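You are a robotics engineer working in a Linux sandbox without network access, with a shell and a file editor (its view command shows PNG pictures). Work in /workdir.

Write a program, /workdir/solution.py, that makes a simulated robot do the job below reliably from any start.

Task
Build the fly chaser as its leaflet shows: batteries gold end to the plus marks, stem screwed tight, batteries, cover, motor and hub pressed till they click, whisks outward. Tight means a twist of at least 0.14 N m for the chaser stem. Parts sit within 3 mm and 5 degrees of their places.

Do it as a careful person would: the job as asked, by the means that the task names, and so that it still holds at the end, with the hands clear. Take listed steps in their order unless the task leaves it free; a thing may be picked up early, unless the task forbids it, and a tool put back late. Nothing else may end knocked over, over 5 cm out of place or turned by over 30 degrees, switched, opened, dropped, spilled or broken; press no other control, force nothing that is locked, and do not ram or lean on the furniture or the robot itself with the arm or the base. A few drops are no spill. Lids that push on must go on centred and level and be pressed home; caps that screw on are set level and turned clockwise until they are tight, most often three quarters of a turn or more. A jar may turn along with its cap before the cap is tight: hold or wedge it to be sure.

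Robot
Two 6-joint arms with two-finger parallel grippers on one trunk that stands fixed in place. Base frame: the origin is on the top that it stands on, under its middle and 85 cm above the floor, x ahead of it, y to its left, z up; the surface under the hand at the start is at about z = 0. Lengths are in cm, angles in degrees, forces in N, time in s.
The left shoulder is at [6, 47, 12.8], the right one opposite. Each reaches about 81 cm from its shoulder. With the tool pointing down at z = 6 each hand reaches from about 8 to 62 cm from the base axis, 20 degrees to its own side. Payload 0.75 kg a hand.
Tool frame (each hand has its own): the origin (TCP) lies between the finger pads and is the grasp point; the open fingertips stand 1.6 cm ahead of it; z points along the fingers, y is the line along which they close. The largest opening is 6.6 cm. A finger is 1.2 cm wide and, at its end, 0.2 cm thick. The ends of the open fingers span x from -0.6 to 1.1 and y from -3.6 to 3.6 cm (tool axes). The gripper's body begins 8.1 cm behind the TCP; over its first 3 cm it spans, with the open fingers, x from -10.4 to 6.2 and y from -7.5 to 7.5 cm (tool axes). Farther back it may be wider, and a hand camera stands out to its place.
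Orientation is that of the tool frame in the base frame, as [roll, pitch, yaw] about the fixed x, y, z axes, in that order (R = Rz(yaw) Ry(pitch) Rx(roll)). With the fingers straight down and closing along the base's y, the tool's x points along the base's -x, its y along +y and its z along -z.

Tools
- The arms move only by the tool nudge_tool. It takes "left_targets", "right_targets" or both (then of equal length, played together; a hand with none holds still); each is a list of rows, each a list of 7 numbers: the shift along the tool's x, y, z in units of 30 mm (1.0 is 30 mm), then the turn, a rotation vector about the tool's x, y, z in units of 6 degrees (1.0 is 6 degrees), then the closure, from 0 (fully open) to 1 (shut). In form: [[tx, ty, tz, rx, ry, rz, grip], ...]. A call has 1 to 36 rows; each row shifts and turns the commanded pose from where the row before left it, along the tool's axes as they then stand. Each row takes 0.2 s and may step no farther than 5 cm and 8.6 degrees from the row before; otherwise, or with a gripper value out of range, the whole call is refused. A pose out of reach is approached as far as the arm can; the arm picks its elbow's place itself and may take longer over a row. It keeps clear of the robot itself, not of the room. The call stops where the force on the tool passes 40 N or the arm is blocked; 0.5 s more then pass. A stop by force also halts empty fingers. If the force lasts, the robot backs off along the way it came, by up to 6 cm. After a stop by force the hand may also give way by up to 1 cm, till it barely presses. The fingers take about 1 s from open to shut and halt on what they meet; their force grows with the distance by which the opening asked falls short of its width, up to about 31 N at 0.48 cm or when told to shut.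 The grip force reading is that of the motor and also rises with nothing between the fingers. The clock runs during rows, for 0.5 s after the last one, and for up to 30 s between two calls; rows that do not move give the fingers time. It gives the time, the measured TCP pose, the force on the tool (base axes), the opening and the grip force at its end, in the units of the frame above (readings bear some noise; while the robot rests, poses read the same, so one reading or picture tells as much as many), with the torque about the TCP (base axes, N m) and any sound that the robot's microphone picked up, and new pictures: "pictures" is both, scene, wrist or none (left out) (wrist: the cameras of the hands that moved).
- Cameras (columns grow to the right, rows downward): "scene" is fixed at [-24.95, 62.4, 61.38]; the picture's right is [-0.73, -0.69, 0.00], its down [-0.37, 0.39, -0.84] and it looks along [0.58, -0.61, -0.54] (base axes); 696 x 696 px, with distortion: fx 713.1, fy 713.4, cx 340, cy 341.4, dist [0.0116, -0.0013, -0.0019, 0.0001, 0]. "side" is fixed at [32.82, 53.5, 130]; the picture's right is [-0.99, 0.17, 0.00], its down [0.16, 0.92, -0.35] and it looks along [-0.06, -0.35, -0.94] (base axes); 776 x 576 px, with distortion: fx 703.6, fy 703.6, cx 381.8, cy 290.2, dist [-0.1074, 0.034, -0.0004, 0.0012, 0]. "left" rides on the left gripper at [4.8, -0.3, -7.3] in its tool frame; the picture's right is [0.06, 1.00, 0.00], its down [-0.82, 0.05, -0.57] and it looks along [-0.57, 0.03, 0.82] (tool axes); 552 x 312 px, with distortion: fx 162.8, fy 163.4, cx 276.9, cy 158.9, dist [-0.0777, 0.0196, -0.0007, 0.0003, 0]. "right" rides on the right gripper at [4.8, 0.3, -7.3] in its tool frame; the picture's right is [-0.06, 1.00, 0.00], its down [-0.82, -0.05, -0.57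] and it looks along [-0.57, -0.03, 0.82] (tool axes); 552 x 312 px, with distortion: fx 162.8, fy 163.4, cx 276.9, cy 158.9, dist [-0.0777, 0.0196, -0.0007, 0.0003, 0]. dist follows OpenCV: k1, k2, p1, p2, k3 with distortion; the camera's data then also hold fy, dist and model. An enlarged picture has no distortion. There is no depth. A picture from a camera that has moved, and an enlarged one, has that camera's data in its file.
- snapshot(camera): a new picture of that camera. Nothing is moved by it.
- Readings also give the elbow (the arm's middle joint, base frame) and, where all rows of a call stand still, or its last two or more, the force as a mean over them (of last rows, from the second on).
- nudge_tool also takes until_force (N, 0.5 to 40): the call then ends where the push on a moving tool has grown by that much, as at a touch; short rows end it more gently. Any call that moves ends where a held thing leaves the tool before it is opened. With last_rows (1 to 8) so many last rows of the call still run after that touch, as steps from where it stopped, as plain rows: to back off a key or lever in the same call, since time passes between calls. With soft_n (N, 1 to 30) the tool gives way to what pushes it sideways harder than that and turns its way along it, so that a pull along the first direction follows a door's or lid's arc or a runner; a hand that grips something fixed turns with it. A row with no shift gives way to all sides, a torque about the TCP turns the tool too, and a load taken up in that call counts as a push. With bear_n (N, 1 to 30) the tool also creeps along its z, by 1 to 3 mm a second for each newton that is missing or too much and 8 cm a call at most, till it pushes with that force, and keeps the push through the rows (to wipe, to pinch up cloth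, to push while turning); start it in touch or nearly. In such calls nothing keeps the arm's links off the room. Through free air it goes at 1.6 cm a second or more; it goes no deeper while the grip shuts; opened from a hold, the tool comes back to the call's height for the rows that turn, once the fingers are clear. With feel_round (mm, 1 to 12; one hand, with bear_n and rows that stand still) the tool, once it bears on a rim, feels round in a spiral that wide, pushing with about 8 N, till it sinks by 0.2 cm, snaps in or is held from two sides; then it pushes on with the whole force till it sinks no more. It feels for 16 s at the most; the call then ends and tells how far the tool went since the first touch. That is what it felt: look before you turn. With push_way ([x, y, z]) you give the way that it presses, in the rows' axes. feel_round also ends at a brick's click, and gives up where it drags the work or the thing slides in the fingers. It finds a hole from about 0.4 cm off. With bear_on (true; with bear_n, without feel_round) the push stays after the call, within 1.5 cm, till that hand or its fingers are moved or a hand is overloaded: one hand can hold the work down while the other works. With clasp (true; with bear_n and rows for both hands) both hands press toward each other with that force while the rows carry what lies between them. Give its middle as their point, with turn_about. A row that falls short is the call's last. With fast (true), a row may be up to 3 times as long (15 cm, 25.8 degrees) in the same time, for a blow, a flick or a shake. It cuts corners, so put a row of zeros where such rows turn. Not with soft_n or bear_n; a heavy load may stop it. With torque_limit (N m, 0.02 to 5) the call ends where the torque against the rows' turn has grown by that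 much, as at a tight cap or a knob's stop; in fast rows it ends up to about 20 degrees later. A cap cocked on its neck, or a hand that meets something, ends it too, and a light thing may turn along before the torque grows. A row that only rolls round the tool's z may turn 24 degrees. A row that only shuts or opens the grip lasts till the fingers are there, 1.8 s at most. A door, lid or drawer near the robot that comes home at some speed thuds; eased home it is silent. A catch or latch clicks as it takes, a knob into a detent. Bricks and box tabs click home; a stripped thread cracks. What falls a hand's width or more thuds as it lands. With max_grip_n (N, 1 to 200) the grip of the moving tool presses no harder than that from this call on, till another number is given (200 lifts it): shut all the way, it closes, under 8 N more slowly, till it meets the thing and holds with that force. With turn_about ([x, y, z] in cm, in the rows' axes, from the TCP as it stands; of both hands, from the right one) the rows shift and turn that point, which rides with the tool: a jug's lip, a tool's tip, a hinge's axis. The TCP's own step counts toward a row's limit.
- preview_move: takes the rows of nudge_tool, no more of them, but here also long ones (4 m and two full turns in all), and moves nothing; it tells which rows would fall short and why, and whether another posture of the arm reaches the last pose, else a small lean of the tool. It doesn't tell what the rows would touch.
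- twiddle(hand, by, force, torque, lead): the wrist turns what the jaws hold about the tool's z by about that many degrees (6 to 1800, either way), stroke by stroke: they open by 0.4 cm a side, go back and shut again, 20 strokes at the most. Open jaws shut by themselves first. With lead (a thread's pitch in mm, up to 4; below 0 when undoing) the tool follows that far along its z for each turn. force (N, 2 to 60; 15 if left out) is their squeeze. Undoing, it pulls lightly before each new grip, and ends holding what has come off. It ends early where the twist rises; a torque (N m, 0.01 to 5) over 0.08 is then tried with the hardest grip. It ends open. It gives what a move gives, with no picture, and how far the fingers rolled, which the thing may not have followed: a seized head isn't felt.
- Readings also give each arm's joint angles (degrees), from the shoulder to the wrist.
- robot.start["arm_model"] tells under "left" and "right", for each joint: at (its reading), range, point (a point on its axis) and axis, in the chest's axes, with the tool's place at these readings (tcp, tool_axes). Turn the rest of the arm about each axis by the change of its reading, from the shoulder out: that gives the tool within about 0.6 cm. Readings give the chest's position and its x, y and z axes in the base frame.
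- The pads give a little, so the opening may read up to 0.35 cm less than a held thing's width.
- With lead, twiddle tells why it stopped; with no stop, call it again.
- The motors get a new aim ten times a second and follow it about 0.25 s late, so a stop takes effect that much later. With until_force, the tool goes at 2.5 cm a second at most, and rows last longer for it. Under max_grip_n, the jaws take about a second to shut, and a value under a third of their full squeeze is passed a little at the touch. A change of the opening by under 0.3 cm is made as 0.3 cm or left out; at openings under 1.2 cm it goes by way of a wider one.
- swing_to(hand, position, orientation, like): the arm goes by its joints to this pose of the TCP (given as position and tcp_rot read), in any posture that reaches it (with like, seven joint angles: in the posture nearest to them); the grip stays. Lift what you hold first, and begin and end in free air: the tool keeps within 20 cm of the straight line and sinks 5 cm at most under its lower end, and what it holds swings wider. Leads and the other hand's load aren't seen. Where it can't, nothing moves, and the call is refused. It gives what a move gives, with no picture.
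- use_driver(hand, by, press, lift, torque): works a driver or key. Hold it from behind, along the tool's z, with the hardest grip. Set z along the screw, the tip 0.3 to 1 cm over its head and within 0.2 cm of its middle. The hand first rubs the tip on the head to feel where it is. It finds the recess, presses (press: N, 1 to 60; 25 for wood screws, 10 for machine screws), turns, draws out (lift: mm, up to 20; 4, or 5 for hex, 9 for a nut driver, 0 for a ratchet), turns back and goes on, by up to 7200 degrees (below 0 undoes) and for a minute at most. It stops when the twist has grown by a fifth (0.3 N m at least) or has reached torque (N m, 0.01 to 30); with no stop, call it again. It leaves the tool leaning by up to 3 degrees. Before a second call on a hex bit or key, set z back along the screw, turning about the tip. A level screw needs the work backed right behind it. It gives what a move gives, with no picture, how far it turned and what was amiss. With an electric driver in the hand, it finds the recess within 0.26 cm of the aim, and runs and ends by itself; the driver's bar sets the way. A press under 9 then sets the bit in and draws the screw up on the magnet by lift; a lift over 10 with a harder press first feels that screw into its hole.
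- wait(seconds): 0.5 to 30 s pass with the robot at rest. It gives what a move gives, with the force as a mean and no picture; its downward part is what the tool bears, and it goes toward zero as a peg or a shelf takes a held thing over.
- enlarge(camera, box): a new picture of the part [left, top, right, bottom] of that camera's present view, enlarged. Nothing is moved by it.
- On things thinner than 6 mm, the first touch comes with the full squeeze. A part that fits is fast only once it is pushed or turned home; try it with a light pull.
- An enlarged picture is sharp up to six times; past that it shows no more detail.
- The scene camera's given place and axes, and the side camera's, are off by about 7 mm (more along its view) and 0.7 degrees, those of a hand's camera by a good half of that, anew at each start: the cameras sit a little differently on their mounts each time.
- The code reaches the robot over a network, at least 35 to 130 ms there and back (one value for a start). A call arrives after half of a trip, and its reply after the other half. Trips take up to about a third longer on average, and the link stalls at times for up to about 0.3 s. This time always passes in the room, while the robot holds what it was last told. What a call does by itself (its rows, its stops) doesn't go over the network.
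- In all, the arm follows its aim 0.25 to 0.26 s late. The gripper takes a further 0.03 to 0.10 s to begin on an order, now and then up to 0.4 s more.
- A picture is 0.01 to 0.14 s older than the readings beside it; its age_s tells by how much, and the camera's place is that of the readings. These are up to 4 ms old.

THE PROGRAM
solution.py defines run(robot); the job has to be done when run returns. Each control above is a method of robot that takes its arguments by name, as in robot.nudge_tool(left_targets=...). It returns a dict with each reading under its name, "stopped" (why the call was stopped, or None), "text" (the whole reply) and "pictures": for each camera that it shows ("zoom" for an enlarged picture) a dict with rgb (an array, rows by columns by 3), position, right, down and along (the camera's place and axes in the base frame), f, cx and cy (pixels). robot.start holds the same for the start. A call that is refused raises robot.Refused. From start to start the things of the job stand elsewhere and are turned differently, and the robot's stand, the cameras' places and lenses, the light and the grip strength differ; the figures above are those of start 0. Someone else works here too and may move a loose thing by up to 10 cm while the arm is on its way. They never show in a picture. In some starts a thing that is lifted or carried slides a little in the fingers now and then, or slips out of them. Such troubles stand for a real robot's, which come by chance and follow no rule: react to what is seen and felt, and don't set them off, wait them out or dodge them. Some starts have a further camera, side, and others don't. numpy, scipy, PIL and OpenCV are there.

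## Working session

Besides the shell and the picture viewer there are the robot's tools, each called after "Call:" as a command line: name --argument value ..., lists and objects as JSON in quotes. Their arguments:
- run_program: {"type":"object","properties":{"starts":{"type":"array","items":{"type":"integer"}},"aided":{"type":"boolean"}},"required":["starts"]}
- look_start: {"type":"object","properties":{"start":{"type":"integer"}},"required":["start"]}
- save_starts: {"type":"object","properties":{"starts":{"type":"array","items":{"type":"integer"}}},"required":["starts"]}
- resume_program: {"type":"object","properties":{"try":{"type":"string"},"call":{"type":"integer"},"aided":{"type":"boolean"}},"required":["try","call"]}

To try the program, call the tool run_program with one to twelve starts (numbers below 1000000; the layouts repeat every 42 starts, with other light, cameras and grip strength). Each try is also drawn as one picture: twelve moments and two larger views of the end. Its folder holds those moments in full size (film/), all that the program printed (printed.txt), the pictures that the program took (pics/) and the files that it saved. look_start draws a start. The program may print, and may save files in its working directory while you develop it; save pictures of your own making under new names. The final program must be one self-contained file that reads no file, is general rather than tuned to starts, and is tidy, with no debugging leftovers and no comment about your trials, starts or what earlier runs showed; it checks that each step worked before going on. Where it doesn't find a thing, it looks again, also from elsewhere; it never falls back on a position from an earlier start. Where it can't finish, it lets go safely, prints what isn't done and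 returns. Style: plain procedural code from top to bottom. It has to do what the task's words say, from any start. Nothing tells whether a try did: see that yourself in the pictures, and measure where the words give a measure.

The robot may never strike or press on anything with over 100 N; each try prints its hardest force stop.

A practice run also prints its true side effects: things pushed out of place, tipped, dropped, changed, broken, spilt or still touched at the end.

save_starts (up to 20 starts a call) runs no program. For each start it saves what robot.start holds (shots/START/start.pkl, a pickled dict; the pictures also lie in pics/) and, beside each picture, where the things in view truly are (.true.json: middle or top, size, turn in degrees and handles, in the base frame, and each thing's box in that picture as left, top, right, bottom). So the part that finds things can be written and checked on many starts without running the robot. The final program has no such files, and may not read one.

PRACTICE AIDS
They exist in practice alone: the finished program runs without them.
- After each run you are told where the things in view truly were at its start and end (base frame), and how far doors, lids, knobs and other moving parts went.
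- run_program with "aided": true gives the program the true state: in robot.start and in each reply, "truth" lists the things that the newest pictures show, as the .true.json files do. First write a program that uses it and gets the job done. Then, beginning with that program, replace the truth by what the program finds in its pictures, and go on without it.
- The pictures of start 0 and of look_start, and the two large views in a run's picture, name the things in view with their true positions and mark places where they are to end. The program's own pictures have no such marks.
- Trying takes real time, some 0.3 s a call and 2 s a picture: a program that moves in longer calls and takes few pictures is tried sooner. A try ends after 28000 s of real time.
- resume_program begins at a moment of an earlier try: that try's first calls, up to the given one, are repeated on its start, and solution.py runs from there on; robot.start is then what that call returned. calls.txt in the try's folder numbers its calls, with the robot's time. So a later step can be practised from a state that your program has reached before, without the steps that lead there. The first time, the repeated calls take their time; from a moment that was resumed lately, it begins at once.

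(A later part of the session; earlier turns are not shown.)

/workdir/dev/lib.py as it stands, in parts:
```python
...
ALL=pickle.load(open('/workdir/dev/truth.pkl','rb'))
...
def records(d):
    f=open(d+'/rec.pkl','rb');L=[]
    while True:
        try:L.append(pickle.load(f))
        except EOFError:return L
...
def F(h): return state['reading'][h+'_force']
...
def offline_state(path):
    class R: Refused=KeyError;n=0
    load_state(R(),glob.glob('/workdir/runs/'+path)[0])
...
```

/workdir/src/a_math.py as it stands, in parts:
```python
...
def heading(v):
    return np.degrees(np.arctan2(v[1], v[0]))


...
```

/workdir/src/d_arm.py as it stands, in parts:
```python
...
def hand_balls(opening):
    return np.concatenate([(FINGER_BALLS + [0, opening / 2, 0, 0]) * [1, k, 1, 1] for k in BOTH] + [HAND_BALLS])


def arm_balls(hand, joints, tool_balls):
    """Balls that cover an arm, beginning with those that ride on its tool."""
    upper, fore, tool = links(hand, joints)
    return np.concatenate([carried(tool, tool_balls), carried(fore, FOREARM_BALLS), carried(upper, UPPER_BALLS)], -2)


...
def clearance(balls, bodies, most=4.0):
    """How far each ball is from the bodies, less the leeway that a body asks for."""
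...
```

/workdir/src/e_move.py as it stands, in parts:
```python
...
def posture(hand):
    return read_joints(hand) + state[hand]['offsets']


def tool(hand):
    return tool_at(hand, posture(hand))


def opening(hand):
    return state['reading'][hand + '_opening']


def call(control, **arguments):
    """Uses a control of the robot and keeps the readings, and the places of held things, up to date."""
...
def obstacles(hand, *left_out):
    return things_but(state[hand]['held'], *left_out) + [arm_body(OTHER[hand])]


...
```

```bash
cd /workdir; cat src/j_seat.py src/k_job.py; cat dev/lib.py dev/full.py
```

```text
# ---------------------------------------------------------------------------
# Setting parts in their places
# ---------------------------------------------------------------------------

# For each part: what it goes on, its seats there, how far over a seat it begins to enter, the point that enters first,
# the space to watch as it does so, and the top that the fingertips press on, with how far apart they are for that.
JOINTS = dict(
    battery=dict(on='base', seats=[shift(HOLDER_X, k * CELL_Y, 3.28) for k in BOTH], entry=1.2, rests=0.2, tip=(0, 0, 0),
                 space=box(3.5, 2, (-1, 3)), top=0.65, span=0.6),
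    cover=dict(on='base', seats=[shift(HOLDER_X, 0, DECK_Z)], entry=2.01, rests=0.2, tip=(0, 0, 0),
               space=box(4, 3.6, (0, 5.5)), top=3.86, span=0.4),
    stem=dict(on='base', seats=[shift(STUD_X, 0, 2.55)], entry=1.3, rests=0.65, tip=(0, 0, 0), space=box(2, 2, (-1, 4.5))),
    motor=dict(on='stem', seats=[shift(0, 0, 12)], entry=1.4, rests=0.45, tip=(0, 0, 0), space=box(1.8, 1.8, (-3.5, 7.5)), top=4.48, span=1.5),
    hub=dict(on='motor', seats=[shift(0, 0, 4.48)], entry=1.2, rests=0.2, tip=(0, 0, 0), space=box(2.7, 1.7, (-3, 4)), top=1.59, span=1.0),
    whisk=dict(on='hub', seats=[turn(a * Z) @ shift(SOCKET_X, 0, 1.59) for a in (0, 180)], entry=1.21, rests=0, tip=(0, 0, -1.2),
               space=box((-4.5, 3), 1.5, (-2.5, 4)), top=1.6, span=0.3))


def chaser():
    """The base and what is fixed on it."""
    return [body for body in state['things'] if body['name'] == 'base' or body.get('fixed')]


def move_chaser(body, T):
    """Puts a piece of the chaser at a pose, and the others with it."""
    change = T @ inv(body['T'])
    for piece in chaser():
        piece['T'] = change @ piece['T']


def place_watcher(hand, points):
    """Puts the other hand's camera where it sees these points from the side; False if there is no such place."""
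    own = dict(T=lens(hand, tool(hand))['T'])
    with suppress(Trouble):
        grip(OTHER[hand], FULL_OPENING)
        look_at(OTHER[hand], points, [], [own], (13, 24), (8, 45), across=np.cross(tool(hand)[:3, 1], Z), most_hidden=0.6)
        return True
    return False


def compare(hand, target, points, watched, reach, doubt):
    """Measures the held part and what it goes on in the same pictures."""
    part, T = state[hand]['held'], tool(hand)
    views, rigs = [close_up(hand, points, 0.6)], []
    if watched:
        view = close_up(OTHER[hand], points, 1.0)
        view['rig'] = dict(T=view['T'], info=spread(0.4, 0.25))
        views, rigs = views + [view], [view['rig']]
    held = dict(shape=part['shape'], T=part['T'], prior=part['T'], info=spread((0.15, 0.05, 0.15), (1, 2.5, 1), T[:3, :3]))
    fixed = dict(shape=target['shape'], T=target['T'], prior=target['T'], info=spread(*doubt))
    for step in (reach, 9):
        lines = fit(views, [held, fixed] + surroundings(part, target), step, rigs)
    note('cmp', held['match'], fixed['match'], 'held', gap(inv(T) @ part['T'], inv(T) @ held['T']), 'on', gap(target['T'], fixed['T']))  # debug
    dump(views, lines)  # debug
    if held['match'] < 0.4 or (fixed['match'] < 0.4 and (watched or fixed['seen'] > 60)):
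        raise Trouble(f"the {part['name']} and the {target['name']} do not show as they should")
    part.update(T=held['T'], in_hand=inv(tool(hand)) @ held['T'])
    move_chaser(target, fixed['T'])


def misfit(part, place):
    """How far a part's tip is beside and over its place, and by how many degrees the part is turned from it."""
    tip = JOINTS[part['name']]['tip']
    miss, axes = apply(inv(place) @ part['T'], tip) - tip, dict(battery=[0], stem=[2], motor=[2]).get(part['name'], [0, 2])
    turned = min(max(angle(part['T'][:3, k], (place @ alike)[:3, k]) for k in axes) for alike in ALIKE[part['name']])
    note('misfit', miss, turned)  # debug
    return norm(miss[:2]), miss[2], turned


def push(hand, T, point, way, most):
    """Presses along a way with growing force till something clicks, or the tool gets farther than pose T by sliding."""
    creep(hand, T, point, way, 0.06, 0.4, 4)
    for _ in range(0, most, 3):
        note('push', miss_of(hand, T, point), strain(hand)[:17], truth('motor'))  # debug
        if 'snap' in state['heard'] or miss_of(hand, T, point)[:3] @ way < -0.35 or lean(hand, 3 * way, point)['stopped']:
            break


def set_in(hand, target, seat):
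    """Lowers the held part into its seat on the target, watching from two sides, and lets go of it."""
    part = state[hand]['held']
    joint = JOINTS[part['name']]
    entry, way = joint['entry'], -target['T'][:3, 2]
    cost, goals = seat_costs(hand, part, [target['T'] @ seat], inv(part['in_hand'])[None], part['width'])
    seat = inv(target['T']) @ goals[0]

    def over(height):
        return target['T'] @ shift(height * Z) @ seat @ inv(part['in_hand']), apply(part['in_hand'], joint['tip'])

    park(OTHER[hand])
    approach(hand, over(entry + 0.5)[0], Z)
    measure_held(hand)
    glide(hand, over(entry + 2.2)[0])
    compare(hand, target, apply(target['T'] @ seat, joint['space']), False, 24, (0.3, 1))
    points = apply(target['T'] @ seat, joint['space'])
    watched = place_watcher(hand, points)
    compare(hand, target, points, watched, 24, (0.4, 1.5))
    for _ in range(4):
        settle(hand, *over(entry + 1.1))
        compare(hand, target, points, watched, 14, (0.1, 0.5))
        state['heard'] = ''
        creep(hand, *over(entry + 0.3), way, 0.07, tries=6)
        creep(hand, *over(entry - 0.5), way, 1)
        compare(hand, target, points, watched, 20, (0.1, 0.5))
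        aside, above, turned = misfit(part, target['T'] @ seat)
        if aside < 0.2 and above < entry - 0.25 and turned < 6:
            break
        glide(hand, shift(-2 * way) @ tool(hand), 0.5)
        measure_held(hand)
    else:
        raise Trouble(f"the {part['name']} does not go in")
    creep(hand, *over(joint['rests']), way, 1, 0.5, 2)
    if part['name'] in ('battery', 'cover') and angle(tool(hand)[:3, 2], way) < 30:
        push(hand, *over(0), way, 24)
    relax(hand)
    part['home'] = 'snap' in state['heard']
    let_go(hand)


def reach_top(part, family):
    """Brings the hand that does it best down on a part that sits in its seat.  Returns that hand."""
    plan = min((plan for hand in HANDS for plan in picks(hand, part, family)), key=lambda plan: plan['cost'], default=None)
    if plan is None:
        raise Trouble(f"no hand gets at the top of the {part['name']}")
    park(OTHER[plan['hand']])
    part['T'] = reach_for(part, dict(plan, open=plan['open'] if family['seats'] else family['width']))
    return plan['hand']


def press_home(part, place):
    """Presses a part into its seat with the fingertips."""
    joint = JOINTS[part['name']]
    hand = reach_top(part, grasps([(0, 0, joint['top'] + 0.6)], -Z, Y, joint['span'], 0.5, ALL_TILTS[:7], aside=0.4))
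    state['heard'], T = '', tool(hand)
    top, way, tip = joint['top'] * Z, -place[:3, 2], (0.4, 0, 1.55)
    creep(hand, shift(0.4 * way) @ tool(hand), tip, way, 1, 0.3, 1)
    push(hand, shift(apply(place, top) - apply(part['T'], top) + 0.3 * way) @ T, tip, way, 42)
    part['home'] = 'snap' in state['heard']
    relax(hand)
    withdraw(hand, Z)


def roll(hand, by, pace=20, **options):
    """Rolls the wrist alone, clockwise as the fingers point.  Returns the twist that it then bears, in N m."""
    commands = command_of(hand) + np.linspace(0, by * SIGNS[hand] * np.eye(6)[5], int(abs(by) / pace) + 2)[1:]
    return -np.array(send(hand, commands, **options)[hand + '_ft_torque']) @ tool(hand)[:3, 2]


def screw_tight(stem):
    """Turns the stem stroke by stroke till it stops, then twists on till the wrist's torque shows that it is tight."""
    hand, idle = reach_top(stem, grasps([(0, 0, 10.2)], -Z, Y, 2.18, 1.2, seats=True, aside=0)), []
    for _ in range(16):
        roll(hand, -110 - command_of(hand)[5] * SIGNS[hand][5])
        idle += [roll(hand, 2), roll(hand, 2)]
        grip(hand, 0)
        if abs(opening(hand) - 2.1) > 0.3:
            break
        roll(hand, 210, 6, torque_limit=0.1)
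        for _ in range(12 if state['reading']['stopped'] else 1):
            twist = roll(hand, 1.5) - np.median(idle)
            note('twist', twist, np.median(idle), tool(hand)[:3, 3], F(hand), command_of(hand)[5])  # debug
            stem['home'] = twist > 0.2
            if stem['home']:
                break
        grip(hand, 3.6)
        if stem['home']:
            break
    let_go(hand)


# ---------------------------------------------------------------------------
# The job
# ---------------------------------------------------------------------------

STEPS = [(name, seat) for name, joint in JOINTS.items() for seat in joint['seats']]


def find_missing(views, any_way):
    """Adds the parts that are not known yet; places where a part was sought in vain come last."""
    for name in ('whisk', 'whisk', 'battery', 'battery', 'motor', 'hub', 'cover', 'stem'):
        if len(named(name)) < len(JOINTS[name]['seats']):
            found = list(islice(candidates(views, name, any_way), 1 + len(state['empty'])))
            found.sort(key=lambda body: sum(norm(middle_of(body) - place) < 1.5 for place in state['empty']))
            state['things'] += found[:1]


def take_stock():
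    """Calibrates the arms and finds the things on the table, keeping high above what is not known yet."""
    unknown = [zone((0, 90), 90, (0, 15)), zone((44, 90), 90, (0, 24)), zone((50, 90), 90, (0, 28))]
    state['things'] = [make_body('table', np.eye(4)), make_body('trunk', np.eye(4))] + unknown
    for hand in HANDS:
        park(hand)
        find_mount(hand)
    views = calibrate(survey())
    state['things'] += furnish(views)
    find_missing(views, False)
    state['things'] = things_but(*unknown)


def look_again():
    """Surveys the table afresh and finds what has been moved or dropped."""
    for hand in HANDS:
        park(hand)
    base, known = named('base')[0], state['things']
    solids = [(paint, apply(inv(base['T']) @ piece['T'], corners)) for piece in chaser() for paint, corners in piece['shape']['solids']]
    whole = dict(name='base', shape=make_shape(solids), T=base['T'])
    state['things'] = known + [zone((0, 90), 90, (0, 15)), zone(18, 18, (0, corners_of(whole)[:, 2].max()), shift(*base['T'][:2, 3], 0))]
    try:
        views = survey()
    finally:
        state['things'] = known
    state['things'] = things_but(*chaser())
    near = best_views(views, skin_of(whole), 5)
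    match = best_fit(near, whole, [slid_pose(near, whole, 11, range(-40, 41, 8))], (0.6, 2), 14)
    state['things'] = known
    note('chaser', match, gap(base['T'], whole['T']))  # debug
    if match > 0.4:
        move_chaser(base, whole['T'])
    for body in things_but(*chaser(), *[state[hand]['held'] for hand in HANDS]):
        if body['name'] in JOINTS and not body.get('lost') and not body.get('entered'):
            near = best_views(views, skin_of(body), 4)
            body['lost'] = bool(near) and refine(near, dict(body), 8, (0.3, 3), body) < 0.35
    state['things'] = [body for body in state['things'] if not body.get('lost')]
    find_missing(views, True)
    note('again', *[f"{b['name']}{middle_of(b).round()}{b.get('match', 0):.2f}" for b in state['things'] if b['name'] in JOINTS and not b.get('fixed')])  # debug


def back_out():
    """Takes the hands, the empty ones first, away from whatever they are near."""
    for hand in sorted(HANDS, key=lambda hand: state[hand]['held'] is not None):
        with suppress(Trouble):
            empty = state[hand]['held'] is None
            relax(hand)
            if empty and state[hand]['closure'] == 1:
                grip(hand, opening(hand) + 1)
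            if room_at(hand, posture(hand), obstacles(hand)) < 2:
                withdraw(hand, -tool(hand)[:3, 2] if empty else Z)


def advance(part, target, seat):
    """Takes the next step with a part, by where it is: takes it, sets it in, or makes it fast."""
    if holder() is not None:
        return set_in(pass_on([target['T'] @ seat]), target, seat)
    views, trial = inspect(part), dict(target)
    if norm(middle_of(part) - apply(target['T'] @ seat, JOINTS[part['name']]['tip'])) < 9:
        if refine(views, trial, 14, (0.3, 1), target) > 0.4:
            move_chaser(target, trial['T'])
    aside, above, turned = misfit(part, target['T'] @ seat)
    part['entered'] = aside < 0.3 and above < JOINTS[part['name']]['entry'] - 0.15 and turned < 10
    if not part['entered']:
        pick_up(part, [target['T'] @ seat])
    elif part['name'] == 'stem':
        screw_tight(part)
    elif part['name'] == 'whisk' and above < 0.2 and turned < 4.5:
        part['home'] = True
    else:
        press_home(part, target['T'] @ seat)


def next_part(name, place):
    """The loose part of a kind that is held, or else nearest to a place."""
    if holder() is not None:
        return state[holder()]['held']
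    loose = [body for body in named(name) if not body.get('fixed')]
    if not loose:
        raise Trouble(f'the {name} is not in sight')
    return min(loose, key=lambda body: norm(middle_of(body) - place[:3, 3]))


def mount(name, seat):
    """Gets a part home in a seat; after trouble it backs out, looks again and tries other ways."""
    target, troubled = named(JOINTS[name]['on'])[0], False
    state.update(doubt=0, empty=[])
    for _ in range(20):
        try:
            if troubled:
                back_out()
                if holder() is not None and state['doubt'] % 3 == 0:
                    with suppress(Trouble):
                        set_down(holder())
                look_again()
            troubled, part = False, next_part(name, target['T'] @ seat)
            advance(part, target, seat)
            save_state(name)  # debug
            if part.get('home'):
                part.update(fixed=True, T=min(target['T'] @ seat @ ALIKE[name], key=lambda T: norm(gap(T, part['T']))))
                note('HOME', name, truth(name))  # debug
                return
        except Trouble as trouble:
            print(f'{name}: {trouble}')
            note('TROUBLE', trouble)  # debug
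            troubled, state['doubt'] = True, state['doubt'] + 1
            state['empty'] += [middle_of(body) for body in named(name) if body.get('lost')]
    raise Trouble(f'the {name} is not home')


def run(robot):
    begin(robot)
    left_to_do = [name for name, _ in STEPS]
    try:
        take_stock()
        save_state('stock')  # debug
        for name, seat in STEPS:
            mount(name, seat)
            left_to_do.pop(0)
    except Trouble as trouble:
        print(f"Giving up: {trouble}. Not fitted: {', '.join(left_to_do)}.")
    back_out()
    with suppress(Trouble):
        if holder() is not None:
            set_down(holder())
    for hand in HANDS:
        with suppress(Trouble):
            park(hand)
"""dev helpers: loads the src modules"""
import glob,pickle,json,time,sys,os
for _f in sorted(glob.glob('/workdir/src/*.py')): exec(compile(open(_f).read(),_f,'exec'))
np.set_printoptions(precision=2,suppress=True,linewidth=200)
_s=open('/workdir/dev/shapes_p.py').read()
exec(_s[_s.index('def mkview'):])
ALL=pickle.load(open('/workdir/dev/truth.pkl','rb'))
def undist(p):
    K=np.array([[p['f'],0,p['cx']],[0,p['fy'],p['cy']],[0,0,1]]);K2=K.copy();K2[1,1]=p['f']
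    return {**p,'rgb':cv2.undistort(p['rgb'],K,np.array(p['dist']),None,K2)}
def start(s): return pickle.load(open(f'/workdir/shots/{s}/start.pkl','rb'))
def crop(v,P,r,n=480):
    px,d=project(v,P);k=n/2/(r*v['f']/d)
    M=np.array([[k,0,n/2-k*px[0]],[0,k,n/2-k*px[1]]])
    return dict(v,rgb=cv2.warpAffine(v['rgb'],M,(n,n),flags=cv2.INTER_CUBIC),f=v['f']*k,c=v['c']*k+M[:,2])
def rd_tool(h,r): return pose(Rotation.from_euler('xyz',r[h+'_tcp_rot'],degrees=True).as_matrix(),r[h+'_position'])
def rd_q(h,r): return np.delete(r[h+'_joint angles'],2)
def tr(things,name): return [t for t in things if t['name']==name]
def room_from_truth(th):
    B=[make_body('table',np.eye(4)),make_body('trunk',np.eye(4))]
    for n,k in(('board','small parts board'),('leaflet','fly chaser leaflet'),('scale','market dial scale')):
        for t in tr(th,k):B.append(make_body(n,pose(rot((t['yaw']+90)*Z),[*t['centre'][:2],0])))
    B.append(make_body('printer',B[2]['T']@shift(26.1,41,0)))
    for t in tr(th,'chaser stem'):B.append(make_body('stem',shift(*t['centre'][:2],.8)))
    for t in tr(th,'fly chaser base'):B.append(make_body('base',pose(rot(t['yaw']*Z),[*t['centre'][:2],.8])))
    for t in tr(th,'battery cover'):B.append(make_body('cover',pose(rot(t['yaw']*Z),[*t['centre'][:2],.8])))
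    return B
def plot(series,xl,yl,w=300,h=220,grid=(1,.5),line=False):
    im=np.full((h,w,3),255,np.uint8);f=lambda x,y:(int((x-xl[0])/(xl[1]-xl[0])*w),int(h-(y-yl[0])/(yl[1]-yl[0])*h))
    for x in np.arange(np.ceil(xl[0]/grid[0]),xl[1]/grid[0])*grid[0]:cv2.line(im,f(x,yl[0]),f(x,yl[1]),(120,)*3 if x==0 else(220,)*3)
    for y in np.arange(np.ceil(yl[0]/grid[1]),yl[1]/grid[1])*grid[1]:cv2.line(im,f(xl[0],y),f(xl[1],y),(120,)*3 if y==0 else(220,)*3)
    for (xs,ys),c in zip(series,[(255,0,0),(0,0,255),(0,160,0),(0,160,200),(200,0,200),(0,0,0)]*9):
        P=[f(x,y) for x,y in zip(xs,ys) if np.isfinite(x+y)]
        for p in P:cv2.circle(im,p,2,c,-1)
        if line and P:cv2.polylines(im,[np.array(P)],False,c)
    return cv2.rectangle(im,(0,0),(w-1,h-1),(0,0,0))
def pack(v): return {**{k:v[k] for k in('hand','joints','f','c','T')},'rgb':v['rgb'].round().clip(0,255).astype(np.uint8),'opening':float(2*v['hiders'][0]['shape']['points'][:,1][v['hiders'][0]['shape']['points'][:,1]>=0].min())}
def unpack(v):
    v=dict(v,rgb=v['rgb'].astype(np.float32));v['hiders']=[dict(shape=make_shape(finger_solids(v['opening'],HIDDEN)),T=v['T']@inv(state[v['hand']]['mount']))];v['maps']={};v['open']=sight_map(v,[]);return v
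def bgr(v): return v['rgb'][...,::-1].clip(0,255).astype(np.uint8)
def truth_of(s):
    A=ALL[s%42];return A
def offline(D):
    class R: pass
    r=R();r.start=dict(pictures=D['start']);begin(r)
    for h in HANDS: state[h]['mount']=state[h]['seat']=D['seat'][h]
TN=dict(base='fly chaser base',battery='chaser battery',cover='battery cover',stem='chaser stem',motor='motor head',hub='red rotor hub',whisk='pink fly whisk',board='small parts board',leaflet='fly chaser leaflet',scale='market dial scale')
def versus(b,th,off=(0,0,0)):
    c=middle_of(b)-off;t=min(tr(th,TN[b['name']]),key=lambda t:norm(c-t['centre']));R=b['T'][:3,:3]
    yaw=heading(R[:,2] if b['name']=='motor' else R[:,0])
    return f"{b['name']:8s} m{b['match']:.2f} d{c-t['centre']} yaw {(yaw-t['yaw']+180)%360-180:.0f} tilt {angle(R[:,2],Z):.0f}/{t['tilt']}"
class Rec:
    """records the replies"""
    def __init__(s,robot,n0=0):
        s.r=robot;s.start=robot.start;s.Refused=robot.Refused;s.n=n0;s.f=open('rec.pkl','wb');pickle.dump(('start',{},robot.start),s.f);s.f.flush()
    def __getattr__(s,name):
        if name[0]=='_':raise AttributeError(name)
        def c(**k):
            s.n+=1
            try:r=getattr(s.r,name)(**k)
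            except s.Refused as e:
                pickle.dump((name,k,str(e)),s.f);s.f.flush();raise
            pickle.dump((name,k,{**r,'pictures':{a:{**b,'rgb':cv2.imencode('.png',b['rgb'],[cv2.IMWRITE_PNG_COMPRESSION,1])[1]} for a,b in r['pictures'].items()}}),s.f);s.f.flush();return r
        return c
def records(d):
    f=open(d+'/rec.pkl','rb');L=[]
    while True:
        try:L.append(pickle.load(f))
        except EOFError:return L
class Diverged(BaseException):pass
class Replay:
    class Refused(Exception):pass
    def __init__(s,d,n=0):
        s.L=records(d);s.start=s.L[0][2];s.n=n
    def __getattr__(s,name):
        if name[0]=='_':raise AttributeError(name)
        def c(**k):
            s.n+=1
            if s.n>=len(s.L) or s.L[s.n][0]!=name:raise Diverged(f'call {s.n}: {name} vs {s.L[s.n][0] if s.n<len(s.L) else None}')
            r=s.L[s.n][2]
            if isinstance(r,str):raise s.Refused(r)
            return {**r,'pictures':{a:{**b,'rgb':cv2.imdecode(b['rgb'],-1)} for a,b in r['pictures'].items()}}
        return c
def layout(d=None): return ALL[int((d or os.getcwd()).split('start')[-1])%42]
def save_state(label):
    n=state['robot'].n
    pickle.dump(dict({k:v for k,v in state.items() if k!='robot'},start=state['robot'].start),open(f'ck_{n:04d}_{label}.pkl','wb'))
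def load_state(robot,path):
    S=pickle.load(open(path,'rb'));start=S.pop('start');state.clear();state.update(dict(heard=''),**S,robot=robot)
    robot.start=start
    for b in state['things']:
        if b['name'] in SHAPES:b['shape']=SHAPES[b['name']]
def resume(robot,path):
    n=int(os.path.basename(path).split('_')[1]);r=Rec(robot,n);now=robot.start;load_state(r,path if path[0]=='/' else '/workdir/runs/'+path)
    state['reading']=now if 'left_position' in now else state['reading']
def F(h): return state['reading'][h+'_force']
def sound(r):
    return [l for l in r['text'].split('\n') if any(w in l.lower() for w in('sound','heard','click','thud','crack'))]
def strain(h):
    q=read_joints(h);c=state[h]['command'];r=state['reading']
    W=np.r_[np.array(r.get(h+'_mean force',r[h+'_force']))/100,np.radians(r[h+'_ft_torque'])]
    return f"F{np.round(W[:3]*100)} defl{None if c is None else q-c+sag(h,q)} tau{np.degrees(jacobian(h,q).T@W)}"
_nd=[0]
def dump(views,lines):
    ims=[]
    for v in views:
        im=bgr(v).copy()
        for vv,b,l in lines:
            if vv is v:
                w=pull(v,b,l,1.2)[1];px=project(v,apply(b['T'],l['local']))[0]
                for p,ww in zip(px,w):cv2.circle(im,tuple(np.rint(p*16).astype(int)),18,(0,255,0) if ww>.4 else (255,0,255),-1,cv2.LINE_AA,4)
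        ims.append(im)
    _nd[0]+=1;mont(ims,len(ims),f"fit{getattr(state['robot'],'n',0):04d}_{_nd[0]:03d}.jpg",640)
def extra(r): return {k:v for k,v in r.items() if not k.startswith(('left','right','chest')) and k not in('text','t','truth','pictures','stops so far') and v}
def truth(name,r=None): return [(t['centre'],t['yaw'],t['tilt']) for t in (r or state['reading']).get('truth',[]) if t['name']==TN[name]]
def offline_state(path):
    class R: Refused=KeyError;n=0
    load_state(R(),glob.glob('/workdir/runs/'+path)[0])
trace=[]
_log=[None]
def note(*a):
    if _log[0] is None:_log[0]=open('log.txt','w') if '/runs/' in os.getcwd() else sys.stdout
    print(getattr(state.get('robot'),'n',''),*[round(float(x),2) if isinstance(x,(float,np.floating)) else x for x in a],file=_log[0],flush=True)
def extra(r): return {k:(v[:90] if isinstance(v,str) else v) for k,v in r.items() if not k.startswith(('left','right','chest','stopped ')) and k not in('text','t','truth','pictures','stops so far') and v}
DRAW=[False]

run_job=run
def go_on(robot,pat):
    """continues the job from a checkpoint"""
    resume(robot,glob.glob('/workdir/runs/'+pat)[0])
    for b in state['things']:
        if b.get('home') and not b.get('fixed'):
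            on=named(JOINTS[b['name']]['on'])[0]
            b.update(fixed=True,T=min([T for s in JOINTS[b['name']]['seats'] for T in on['T']@s@ALIKE[b['name']]],key=lambda T:norm(gap(T,b['T']))))
    done=[b['name'] for b in state['things'] if b.get('fixed')]
    try:
        for name,seat in STEPS:
            if name in done:done.remove(name)
            else:mount(name,seat)
    except Trouble as e:print('gave up',e)
    back_out()
    for h in HANDS:park(h)
exec(open('/workdir/dev/lib.py').read())
def run(robot): run_job(Rec(robot))
```

View /workdir/start0/pics/000_scene.png

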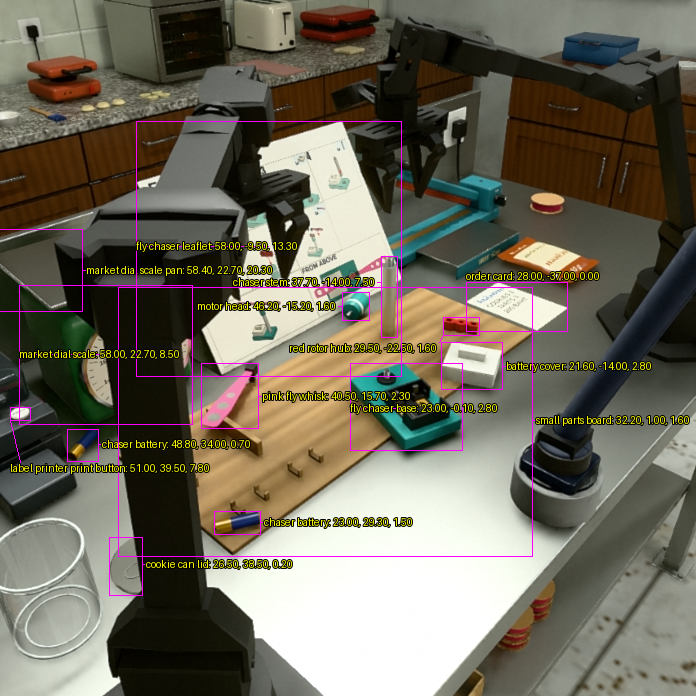

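```bash
cd /workdir; ls runs/045_start24 | head -50; cat dev/pl.py dev/replay.py dev/off.py dev/m.py dev/v.py dev/tru.py; sed -n 170,190p runs/045_start24/calls.txt | cut -c1-200
```

```text
calls.txt
ck_0101_stock.pkl
ck_0120_battery.pkl
ck_0165_battery.pkl
ck_0245_battery.pkl
film
film.png
fit0128_001.jpg
fit0135_002.jpg
fit0139_003.jpg
fit0154_004.jpg
log.txt
pics
printed.txt
rec.pkl
solution.py
exec(open('/workdir/dev/lib.py').read())
def plans():
  base=named('base')[0];T=dict(base=base['T'])
  for n,J in JOINTS.items():
    T[n]=T[J['on']]@J['seats'][0]
    for b in named(n):
        t=time.time();G=[T[n]]
        try:
            p=choose_pick(b,G);ps=[k for k in range(3) if np.isfinite(way_on(p,b,G,k)[0])][:1]
            o=f"{p['hand']} cost {p['cost']:.1f} passes {ps} at {(p['grasp']@shift(0,0,1.58))[:3,3]} z {p['grasp'][:3,2]} open {p['open']-p['width']:.1f}"
        except Trouble as e:o=str(e)
        print(s,n,middle_of(b).round(),o,round(time.time()-t,1))
for s in sys.argv[1:]:
  offline_state(f'*_start{s}/ck*stock*');plans()
"""replay.py RUN [solution]: replays a run offline in /tmp/rp_startN with the present src; every refine is drawn"""
import sys,os,glob,shutil
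d=glob.glob(f'/workdir/runs/{sys.argv[1]}*')[0];w='/tmp/rp_'+d.split('_')[-1];shutil.rmtree(w,ignore_errors=True);os.makedirs(w);os.chdir(w)
exec(open(sys.argv[2] if len(sys.argv)>2 else d+'/solution.py').read())
DRAW[0]=True
try:run(Replay(d))
except Diverged as e:print('diverged',e)
except Trouble as e:print('trouble',e)
exec(open('/workdir/dev/lib.py').read())
def run(robot): run_job(robot)
"""m.py RUN|dir call... : the last fit picture at each of these calls"""
import sys,glob,cv2,numpy as np
d=sys.argv[1] if sys.argv[1][0]=='/' else glob.glob(f'/workdir/runs/{sys.argv[1]}*')[0]
F=[sorted(glob.glob(d+f'/fit{int(k):04d}_*.jpg'))[-1] for k in sys.argv[2:]]
I=[cv2.imread(f) for f in F];T=[i[:,k:k+640] for i in I for k in range(0,i.shape[1],640)]
T+=[T[0]*0]*(len(T)%2)
cv2.imwrite('/workdir/pics/a.jpg',np.vstack([np.hstack(T[k:k+2]) for k in range(0,len(T),2)]))
exec(open('/workdir/dev/lib.py').read())
d=glob.glob(f'/workdir/runs/{sys.argv[1]}*')[0];L=records(d);n0=int(open(d+'/calls.txt').read().split('\n')[-2].split()[0])-sum(not isinstance(r,str) for _,_,r in L)+1
ims=[];n=n0-1
for nm,k,r in L:
    if isinstance(r,str):continue
    n+=1
    if nm=='enlarge' and any(int(a.split('-')[0])<=n<=int(a.split('-')[-1]) for a in sys.argv[2:]):
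        im=cv2.imdecode(r['pictures']['zoom']['rgb'],-1)[...,::-1].copy();cv2.putText(im,str(n),(5,30),0,1,(0,255,255),2);ims.append(im)
mont(ims,min(len(ims),3),'/workdir/pics/a.jpg',480)
exec(open('/workdir/dev/lib.py').read())
d=glob.glob(f'/workdir/runs/{sys.argv[1]}*')[0];L=records(d);last=None
n0=int(open(d+'/calls.txt').read().split('\n')[-2].split()[0])-len(L)+1
for n,(nm,k,r) in enumerate(L):
    if isinstance(r,str) or not int(sys.argv[3])<=n+n0<=int(sys.argv[4]):continue
    t=truth(sys.argv[2],r)
    if t and t!=last:print(n+n0,t);last=t
170 173.9 s swing_to
171 175.0 s wait
172 175.1 s enlarge
173 177.0 s swing_to
174 178.1 s wait
175 178.2 s enlarge
176 180.7 s nudge_tool
177 183.2 s swing_to
178 185.3 s nudge_tool
179 186.5 s wait
180 186.6 s enlarge
181 188.8 s nudge_tool
182 190.4 s nudge_tool
183 192.1 s swing_to
184 193.6 s nudge_tool
185 194.8 s swing_to
186 195.9 s wait
187 196.0 s enlarge
188 196.2 s enlarge
189 197.5 s swing_to
190 198.6 s wait
```

```bash
cd /workdir; sed -n 1,200p runs/045_start24/log.txt | awk '$1>=165' | cut -c1-220 | head -30; cat > dev/at.py <<'E'
"""at.py RUN ck call... : the clearance of both arms at recorded calls, by the model in the checkpoint"""
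exec(open('/workdir/dev/lib.py').read())
d=glob.glob(f'/workdir/runs/{sys.argv[1]}*')[0];L=[e for e in records(d) if not isinstance(e[2],str)]
n0=int(open(d+'/calls.txt').read().split('\n')[-2].split()[0])-len(L)+1
offline_state(os.path.basename(d)+f'/ck*{sys.argv[2]}*')
for c in map(int,sys.argv[3:]):
    nm,k,r=L[c-n0];state['reading']=r
    for h in HANDS:
        if h+'_targets' in k or k.get('hand')==h:
            B=arm_balls(h,posture(h),hand_balls(opening(h)));o=[]
            for b in obstacles(h):
                c_=clearance(B,[b])
                if c_.min()<2.5:o.append(f"{b.get('name','arm')}:{c_.min():.1f}@{c_.argmin()}{B[c_.argmin()]}")
            print(c,nm,h,posture(h).round(),tool(h)[:3,3],tool(h)[:3,2],F(h),r['stopped'],*o)
E
python dev/at.py 045_start24 0165 176 177 178 181 182 183 184
```

```text
165 HOME battery [([33.9, 43.6, 0.7], -172.0, 132), ([32.0, 7.1, 4.1], 100.0, 11)]
175 battery  m0.87 d[ 0.41 -0.58  0.32] yaw -1 tilt 17/132
175 misfit [ 35.7  -10.87  -3.62] 88.56
175 plan left 10.41 [-0.2   0.    1.08] [ 0.  0. -1.] 0.8
178 nudge_tool {'stopped': 'stopped in row 7 (left hand): the force on the tool passed its limit at 42 N (the readings'}
180 hover 0.89 [-0.04 -0.04  0.2  -3.24 -1.12 -0.11]
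181 nudge_tool {'stopped': 'stopped in row 8 (left hand): the force on the tool passed its limit at 47 N (the readings'}
182 TROUBLE the robot refused: row 1 steps farther than a row can; nothing moved
224 chaser 0.52 [-0.12 -0.01 -0.14 -0.79 -0.86 -0.6 ]
224 again whisk[39. 27.  3.]0.77 whisk[33. 27.  3.]0.55 battery[34. 43.  1.]0.87 motor[ 40. -24.   3.]0.77 hub[ 32. -25.   2.]0.60 cover[ 30. -13.   3.]0.63 stem[37. -9.  8.]0.54
233 battery  m0.85 d[ 0.42 -0.59  0.35] yaw -1 tilt 24/132
233 misfit [ 35.77 -10.66  -3.04] 89.14
233 plan left 12.2 [-0.2   0.    1.08] [ 0.  0. -1.] 0.8
239 hover 0.87 [-0.07 -0.06  0.13 -2.62 -0.01 -0.06]
243 creep 195:-6,0 106:-11,0 26:-6,-1 [-0.1   0.03 -0.06]
243 at [ 0.03 -0.02  0.06 -0.54 -1.91 -2.75]
244 shut 1.3 33.0
247 held 0.8 [ 0.   -0.01  0.    2.41 -0.23  1.43]
248 swing_to {'stopped': 'stopped (left hand): the held thing left the tool; the commanded pose is now the measured ', 'heard': 'thud'}
176 nudge_tool left [  7. -20. 133.  12.  60. 164.] [30.84 40.2  12.14] [ 0.11 -0.19 -0.98] [6.6, 0.0, 0.6] None
177 swing_to left [ 25.  -4. 112. -15.  81.  36.] [34.91 38.98 14.48] [-0.03  0.29 -0.96] [-7.4, 3.4, -3.5] None scale:2.3@94[44.19 35.86 24.56  1.9 ]
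178 nudge_tool left [ 23.  -3. 121. -18.  63.  38.] [36.75 39.9   9.96] [ 0.12  0.26 -0.96] [-2.9, 1.3, 8.0] stopped in row 7 (left hand): the force on the tool passed its limit at 42 N (the readings are from after the stop); the commanded pose is now the measured one scale:-0.7@94[44.37 36.84 21.35  1.9 ]
181 nudge_tool left [ 22.  -4. 123. -17.  57.  36.] [37.4  39.62  9.29] [ 0.17  0.19 -0.97] [-6.0, 1.5, 9.1] stopped in row 8 (left hand): the force on the tool passed its limit at 47 N (the readings are from after the stop); the commanded pose is now the measured one scale:-0.8@94[44.41 37.   21.18  1.9 ]
182 nudge_tool left [ 26.  -9. 119. -19.  59.  37.] [38.86 37.09 14.94] [ 0.33  0.15 -0.93] [0.9, 1.4, -4.4] None
183 swing_to left [ 28. -28. 102.  -0. 105.  28.] [23.9  37.62 30.14] [ 0.01 -0.   -1.  ] [-1.0, 0.8, -4.9] None
184 nudge_tool left [ 28. -28. 102.   0. 105.  28.] [23.82 37.58 30.25] [ 0.01 -0.01 -1.  ] [1.4, -0.6, -3.1] None
```

```bash
cd /workdir; ls runs/045_start24/film; cat runs/045_start24/printed.txt | head; python - <<'E'
exec(open('/workdir/dev/lib.py').read())
for t in ALL[24]: print({k:v for k,v in t.items() if k not in('box',)})
offline_state('045_start24/ck_0165*')
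for b in state['things']:
    if b['name']!='zone':print(b['name'],b['T'][:3,3],heading(b['T'][:3,0]),b.get('match'))
E
```

```text
00_0s.png
01_18s.png
02_34s.png
03_50s.png
04_69s.png
05_87s.png
06_119s.png
07_143s.png
08_167s.png
09_186s.png
10_222s.png
11_260s.png
battery: the robot refused: row 1 steps farther than a row can; nothing moved
Traceback (most recent call last):
  File "solution.py", line 2, in run
    def run(robot): run_job(Rec(robot))
                    ~~~~~~~^^^^^^^^^^^^
  File "/workdir/src/k_job.py", line 136, in run
{'name': 'fly chaser base', 'centre': [29.9, 9.8, 2.9], 'size': [14.6, 9.0, 4.2], 'yaw': 100.0, 'tilt': 0, 'foot_top_z': [0.8, 5.1]}
{'name': 'pink fly whisk', 'centre': [32.2, 27.3, 2.4], 'size': [14.7, 2.8, 2.8], 'yaw': -90.0, 'tilt': 0, 'foot_top_z': [1.0, 3.8]}
{'name': 'pink fly whisk', 'centre': [38.7, 27.3, 2.4], 'size': [14.7, 2.8, 2.8], 'yaw': -90.0, 'tilt': 0, 'foot_top_z': [1.0, 3.8]}
{'name': 'chaser battery', 'centre': [33.9, 43.6, 0.7], 'size': [5.0, 1.4, 1.5], 'yaw': -172.0, 'tilt': 132, 'foot_top_z': [-0.3, 1.8]}
{'name': 'chaser battery', 'centre': [21.0, 29.9, 1.5], 'size': [5.0, 1.4, 1.5], 'yaw': -62.0, 'tilt': 11, 'foot_top_z': [0.7, 2.4]}
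{'name': 'battery cover', 'centre': [30.0, -12.3, 2.8], 'size': [7.5, 6.7, 3.9], 'yaw': -161.0, 'tilt': 0, 'foot_top_z': [0.8, 4.7]}
{'name': 'chaser stem', 'centre': [37.7, -9.0, 7.5], 'size': [2.2, 2.2, 13.4], 'yaw': 90.0, 'tilt': 0, 'foot_top_z': [0.8, 14.2]}
{'name': 'motor head', 'centre': [40.5, -23.8, 2.5], 'size': [3.4, 3.4, 5.7], 'yaw': 127.0, 'tilt': 90, 'foot_top_z': [0.8, 4.2]}
{'name': 'red rotor hub', 'centre': [32.8, -24.4, 1.6], 'size': [5.4, 1.8, 1.6], 'yaw': -137.0, 'tilt': 0, 'foot_top_z': [0.8, 2.4]}
{'name': 'small parts board', 'centre': [32.2, 6.0, 1.6], 'size': [62.0, 23.0, 3.1], 'yaw': -90.0, 'tilt': 0, 'foot_top_z': [0.0, 3.1]}
{'name': 'fly chaser leaflet', 'centre': [58.0, -4.5, 13.3], 'size': [42.0, 19.3, 26.5], 'yaw': -90.0, 'tilt': 0, 'foot_top_z': [0.0, 26.5]}
{'name': 'market dial scale pan', 'centre': [55.3, 28.7, 20.3], 'moves': 'slides', 'axis': [0.0, 0.0, -1.0], 'now': 0.0, 'shut_open': [0.0, 1.6]}
{'name': 'market dial scale', 'centre': [54.9, 28.6, 8.5], 'size': [17.0, 16.7, 17.0], 'yaw': -82.0, 'tilt': 0, 'foot_top_z': [0.0, 17.0]}
{'name': 'order card', 'centre': [28.0, -32.0, 0.0], 'size': [10.0, 14.0, 0.1], 'yaw': -90.0, 'tilt': 0, 'foot_top_z': [0.0, 0.1]}
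{'name': 'cookie can lid', 'centre': [26.5, 43.5, 0.2], 'size': [8.7, 8.7, 0.4], 'yaw': 90.0, 'tilt': 0, 'foot_top_z': [0.0, 0.4]}
{'name': 'label printer print button', 'centre': [51.0, 44.5, 7.8], 'moves': 'slides', 'axis': [0.0, 0.0, -1.0], 'now': -0.0, 'shut_open': [0.0, 0.2]}
table [0. 0. 0.] 0.0 None
trunk [0. 0. 0.] 0.0 None
board [32.2   5.53  0.02] -0.890231026262055 0.6330066970409881
base [30.02  9.31  1.05] 98.5525362148885 0.7733593789412269
leaflet [57.69 -5.39 -0.23] -0.6250568759705933 0.7876622344115938
scale [55.39 27.9   0.27] 6.709401120924562 0.5172287506787575
printer [58.88 46.13  0.02] -1.2618914384817455 0.4114216516149853
whisk [39.11 33.32  2.36] -91.00995959250913 0.7684634311251367
whisk [32.67 33.42  2.4 ] -91.00617792987322 0.5465472539117994
battery [32.02  6.51  4.4 ] 99.24016272596845 0.8625817322740501
battery [34.48 43.08  0.99] -172.74670438758946 0.7501639840170483
motor [ 42.66 -25.47   2.6 ] -112.3142934909287 0.7681843585788546
hub [ 32.43 -25.     0.76] 42.71562443179695 0.6013172881317519
cover [ 29.73 -12.72   0.82] 17.257129136315164 0.6298654410325466
stem [37.42 -9.46  1.04] 3.286782608072621 0.5437575531137718
```

```bash
cd /workdir; ls -d runs/*/ck*stock* | sed 's/.*start//; s/\/.*//' | sort -n | uniq | tr '\n' ' '; awk '$1>=105 && $1<=125' runs/045_start2/log.txt | cut -c1-260; python dev/at.py 045_start2 stock 113 114 115 116 117 118 119 120 121 122 | cut -c1-330; python - <<'E'
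exec(open('/workdir/dev/lib.py').read())
for t in ALL[2]: 
    if t['name'] in('chaser battery','cookie can lid','small parts board'):print({k:v for k,v in t.items() if k not in('box',)})
E
```

```text
0 2 13 18 20 24 31 35 108 battery  m0.82 d[-0.11  0.14  0.28] yaw 0 tilt 1/11
108 misfit [-8.09 17.42 -2.34] 96.03
108 plan left 12.67 [0.2  0.   1.08] [ 0.  0. -1.] 1.8
113 hover 0.82 [-0.07  0.11 -0.21 -1.25  0.45  0.01]
122 nudge_tool {'stopped': 'stopped in row 1 (left hand): the force on the tool passed its limit at 50 N (the readings'}
122 TROUBLE the left hand was stopped
114 nudge_tool left [ 22. -24. 151.   3.  52. -99.] [21.72 39.88  4.4 ] [-0.01 -0.04 -1.  ] [0.8, -0.1, 4.1] None board:0.9@37[23.2  39.    2.94  0.1 ] battery:1.3@39[23.61 39.72  2.91  0.1 ]
115 nudge_tool left [ 22. -23. 151.   3.  52. -99.] [21.77 39.88  4.2 ] [-0.01 -0.03 -1.  ] [1.6, 0.1, 3.8] None board:0.7@37[23.25 39.01  2.73  0.1 ] battery:1.2@3[20.69 41.4   2.68  0.1 ]
116 nudge_tool left [ 22. -23. 152.   3.  51. -99.] [21.76 39.88  4.09] [-0.01 -0.03 -1.  ] [0.9, -0.3, 3.0] None table:2.5@3[20.68 41.41  2.57  0.1 ] board:0.6@37[23.24 39.02  2.62  0.1 ] battery:1.1@39[23.64 39.74  2.59  0.1 ]
117 nudge_tool left [ 22. -23. 152.   3.  51. -99.] [21.79 39.86  3.86] [-0.01 -0.03 -1.  ] [1.0, -0.6, 3.0] None table:2.2@3[20.71 41.38  2.34  0.1 ] board:0.4@37[23.26 38.99  2.39  0.1 ] battery:1.0@3[20.71 41.38  2.34  0.1 ]
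118 nudge_tool left [ 22. -22. 152.   3.  50. -99.] [21.77 39.85  3.64] [-0.01 -0.04 -1.  ] [1.4, 0.3, 4.4] None table:2.0@3[20.69 41.37  2.12  0.1 ] board:0.2@37[23.25 38.98  2.18  0.1 ] battery:0.9@3[20.69 41.37  2.12  0.1 ]
119 nudge_tool left [ 22. -22. 152.   3.  49. -99.] [21.83 39.81  3.42] [-0.01 -0.03 -1.  ] [0.5, -1.2, 3.9] None table:1.8@3[20.74 41.33  1.9   0.1 ] board:0.2@37[23.3  38.94  1.96  0.1 ] battery:0.8@3[20.74 41.33  1.9   0.1 ]
120 nudge_tool left [ 22. -21. 153.   3.  47. -99.] [21.8  39.82  2.86] [-0.   -0.04 -1.  ] [0.4, 2.3, 13.8] None table:1.2@3[20.75 41.31  1.32  0.1 ] board:0.1@41[23.34 38.96  1.89  0.17] battery:0.8@0[20.14 40.22  1.36  0.1 ]
121 nudge_tool left [ 22. -21. 153.   3.  47. -99.] [21.83 39.8   2.84] [ 0.   -0.04 -1.  ] [-5.5, 4.4, 29.2] None table:1.2@3[20.84 41.27  1.29  0.1 ] board:0.1@41[23.34 38.96  1.87  0.17] battery:0.7@0[20.23 40.18  1.34  0.1 ]
122 nudge_tool left [ 22. -21. 153.   3.  47. -99.] [21.79 39.81  2.86] [ 0.   -0.04 -1.  ] [-2.7, 2.4, 7.0] stopped in row 1 (left hand): the force on the tool passed its limit at 50 N (the readings are from after the stop); the commanded pose is now the measured one table:1.2@3[20.75 41.3   1.31  0.1 ] board:0.1@41[23.34 38.95
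{'name': 'chaser battery', 'centre': [22.8, 46.2, 1.5], 'size': [5.0, 1.4, 1.5], 'yaw': 43.0, 'tilt': 11, 'foot_top_z': [0.7, 2.4]}
{'name': 'chaser battery', 'centre': [22.0, 39.7, 1.5], 'size': [5.0, 1.4, 1.5], 'yaw': -120.0, 'tilt': 11, 'foot_top_z': [0.7, 2.4]}
{'name': 'cookie can lid', 'centre': [26.5, 53.5, 0.2], 'size': [8.7, 8.7, 0.4], 'yaw': 90.0, 'tilt': 0, 'foot_top_z': [0.0, 0.4]}
```

```bash
cd /workdir; python dev/v.py 045_start2 104-113; grep -n "stopped\|TROUBLE" runs/045_start2/log.txt | cut -c1-170 | head -40
```

```text
6:122 nudge_tool {'stopped': 'stopped in row 1 (left hand): the force on the tool passed its limit at 50 N (the readings'}
7:122 TROUBLE the left hand was stopped
17:189 TROUBLE the fingers missed the battery
24:257 nudge_tool {'stopped': 'stopped in row 1 (left hand): the force on the tool passed its limit at 40 N (the readings'}
25:257 TROUBLE the left hand was stopped
32:317 nudge_tool {'stopped': 'stopped in row 1 (left hand): the force on the tool passed its limit at 47 N (the readings'}
33:317 TROUBLE the left hand was stopped
40:372 nudge_tool {'stopped': 'stopped in row 1 (left hand): the force on the tool passed its limit at 49 N (the readings'}
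41:372 TROUBLE the left hand was stopped
152:804 nudge_tool {'stopped': 'stopped in row 30 (left hand): the torque grew by the amount asked; the commanded pose is '}
162:828 nudge_tool {'stopped': 'stopped in row 6 (left hand): the held thing left the tool; the commanded pose is now the '}
163:828 TROUBLE the motor slipped out of the fingers
173:900 nudge_tool {'stopped': 'stopped in row 6 (left hand): the held thing left the tool; the commanded pose is now the '}
174:900 TROUBLE the motor slipped out of the fingers
189:983 TROUBLE the motor and the stem do not show as they should
192:1046 swing_to {'stopped': 'stopped (left hand): the force on the tool passed its limit at 40 N (the readings are from'}
193:1046 TROUBLE the left arm was stopped on its way
196:1092 swing_to {'stopped': 'stopped (left hand): the force on the tool passed its limit at 40 N (the readings are from'}
197:1092 TROUBLE the left arm was stopped on its way
200:1133 swing_to {'stopped': 'stopped (left hand): the force on the tool passed its limit at 40 N (the readings are from'}
201:1133 TROUBLE the left arm was stopped on its way
204:1175 swing_to {'stopped': 'stopped (left hand): the force on the tool passed its limit at 40 N (the readings are from'}
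205:1175 TROUBLE the left arm was stopped on its way
212:1207 nudge_tool {'stopped': 'stopped in row 1 (right hand): the force on the tool passed its limit at 51 N (the reading'}
213:1212 nudge_tool {'stopped': 'stopped in row 1 (right hand): the force on the tool passed its limit at 40 N (the reading'}
214:1212 TROUBLE the right hand was stopped
217:1234 TROUBLE the motor is not where it was seen
220:1255 TROUBLE the motor is not where it was seen
223:1268 TROUBLE the motor is not in sight
226:1281 TROUBLE the motor is not in sight
229:1294 TROUBLE the motor is not in sight
243:1347 TROUBLE the motor has slid in the fingers
244:1355 TROUBLE there is no room to look from
263:1430 TROUBLE the place is out of reach
267:1450 TROUBLE the place is out of reach
```

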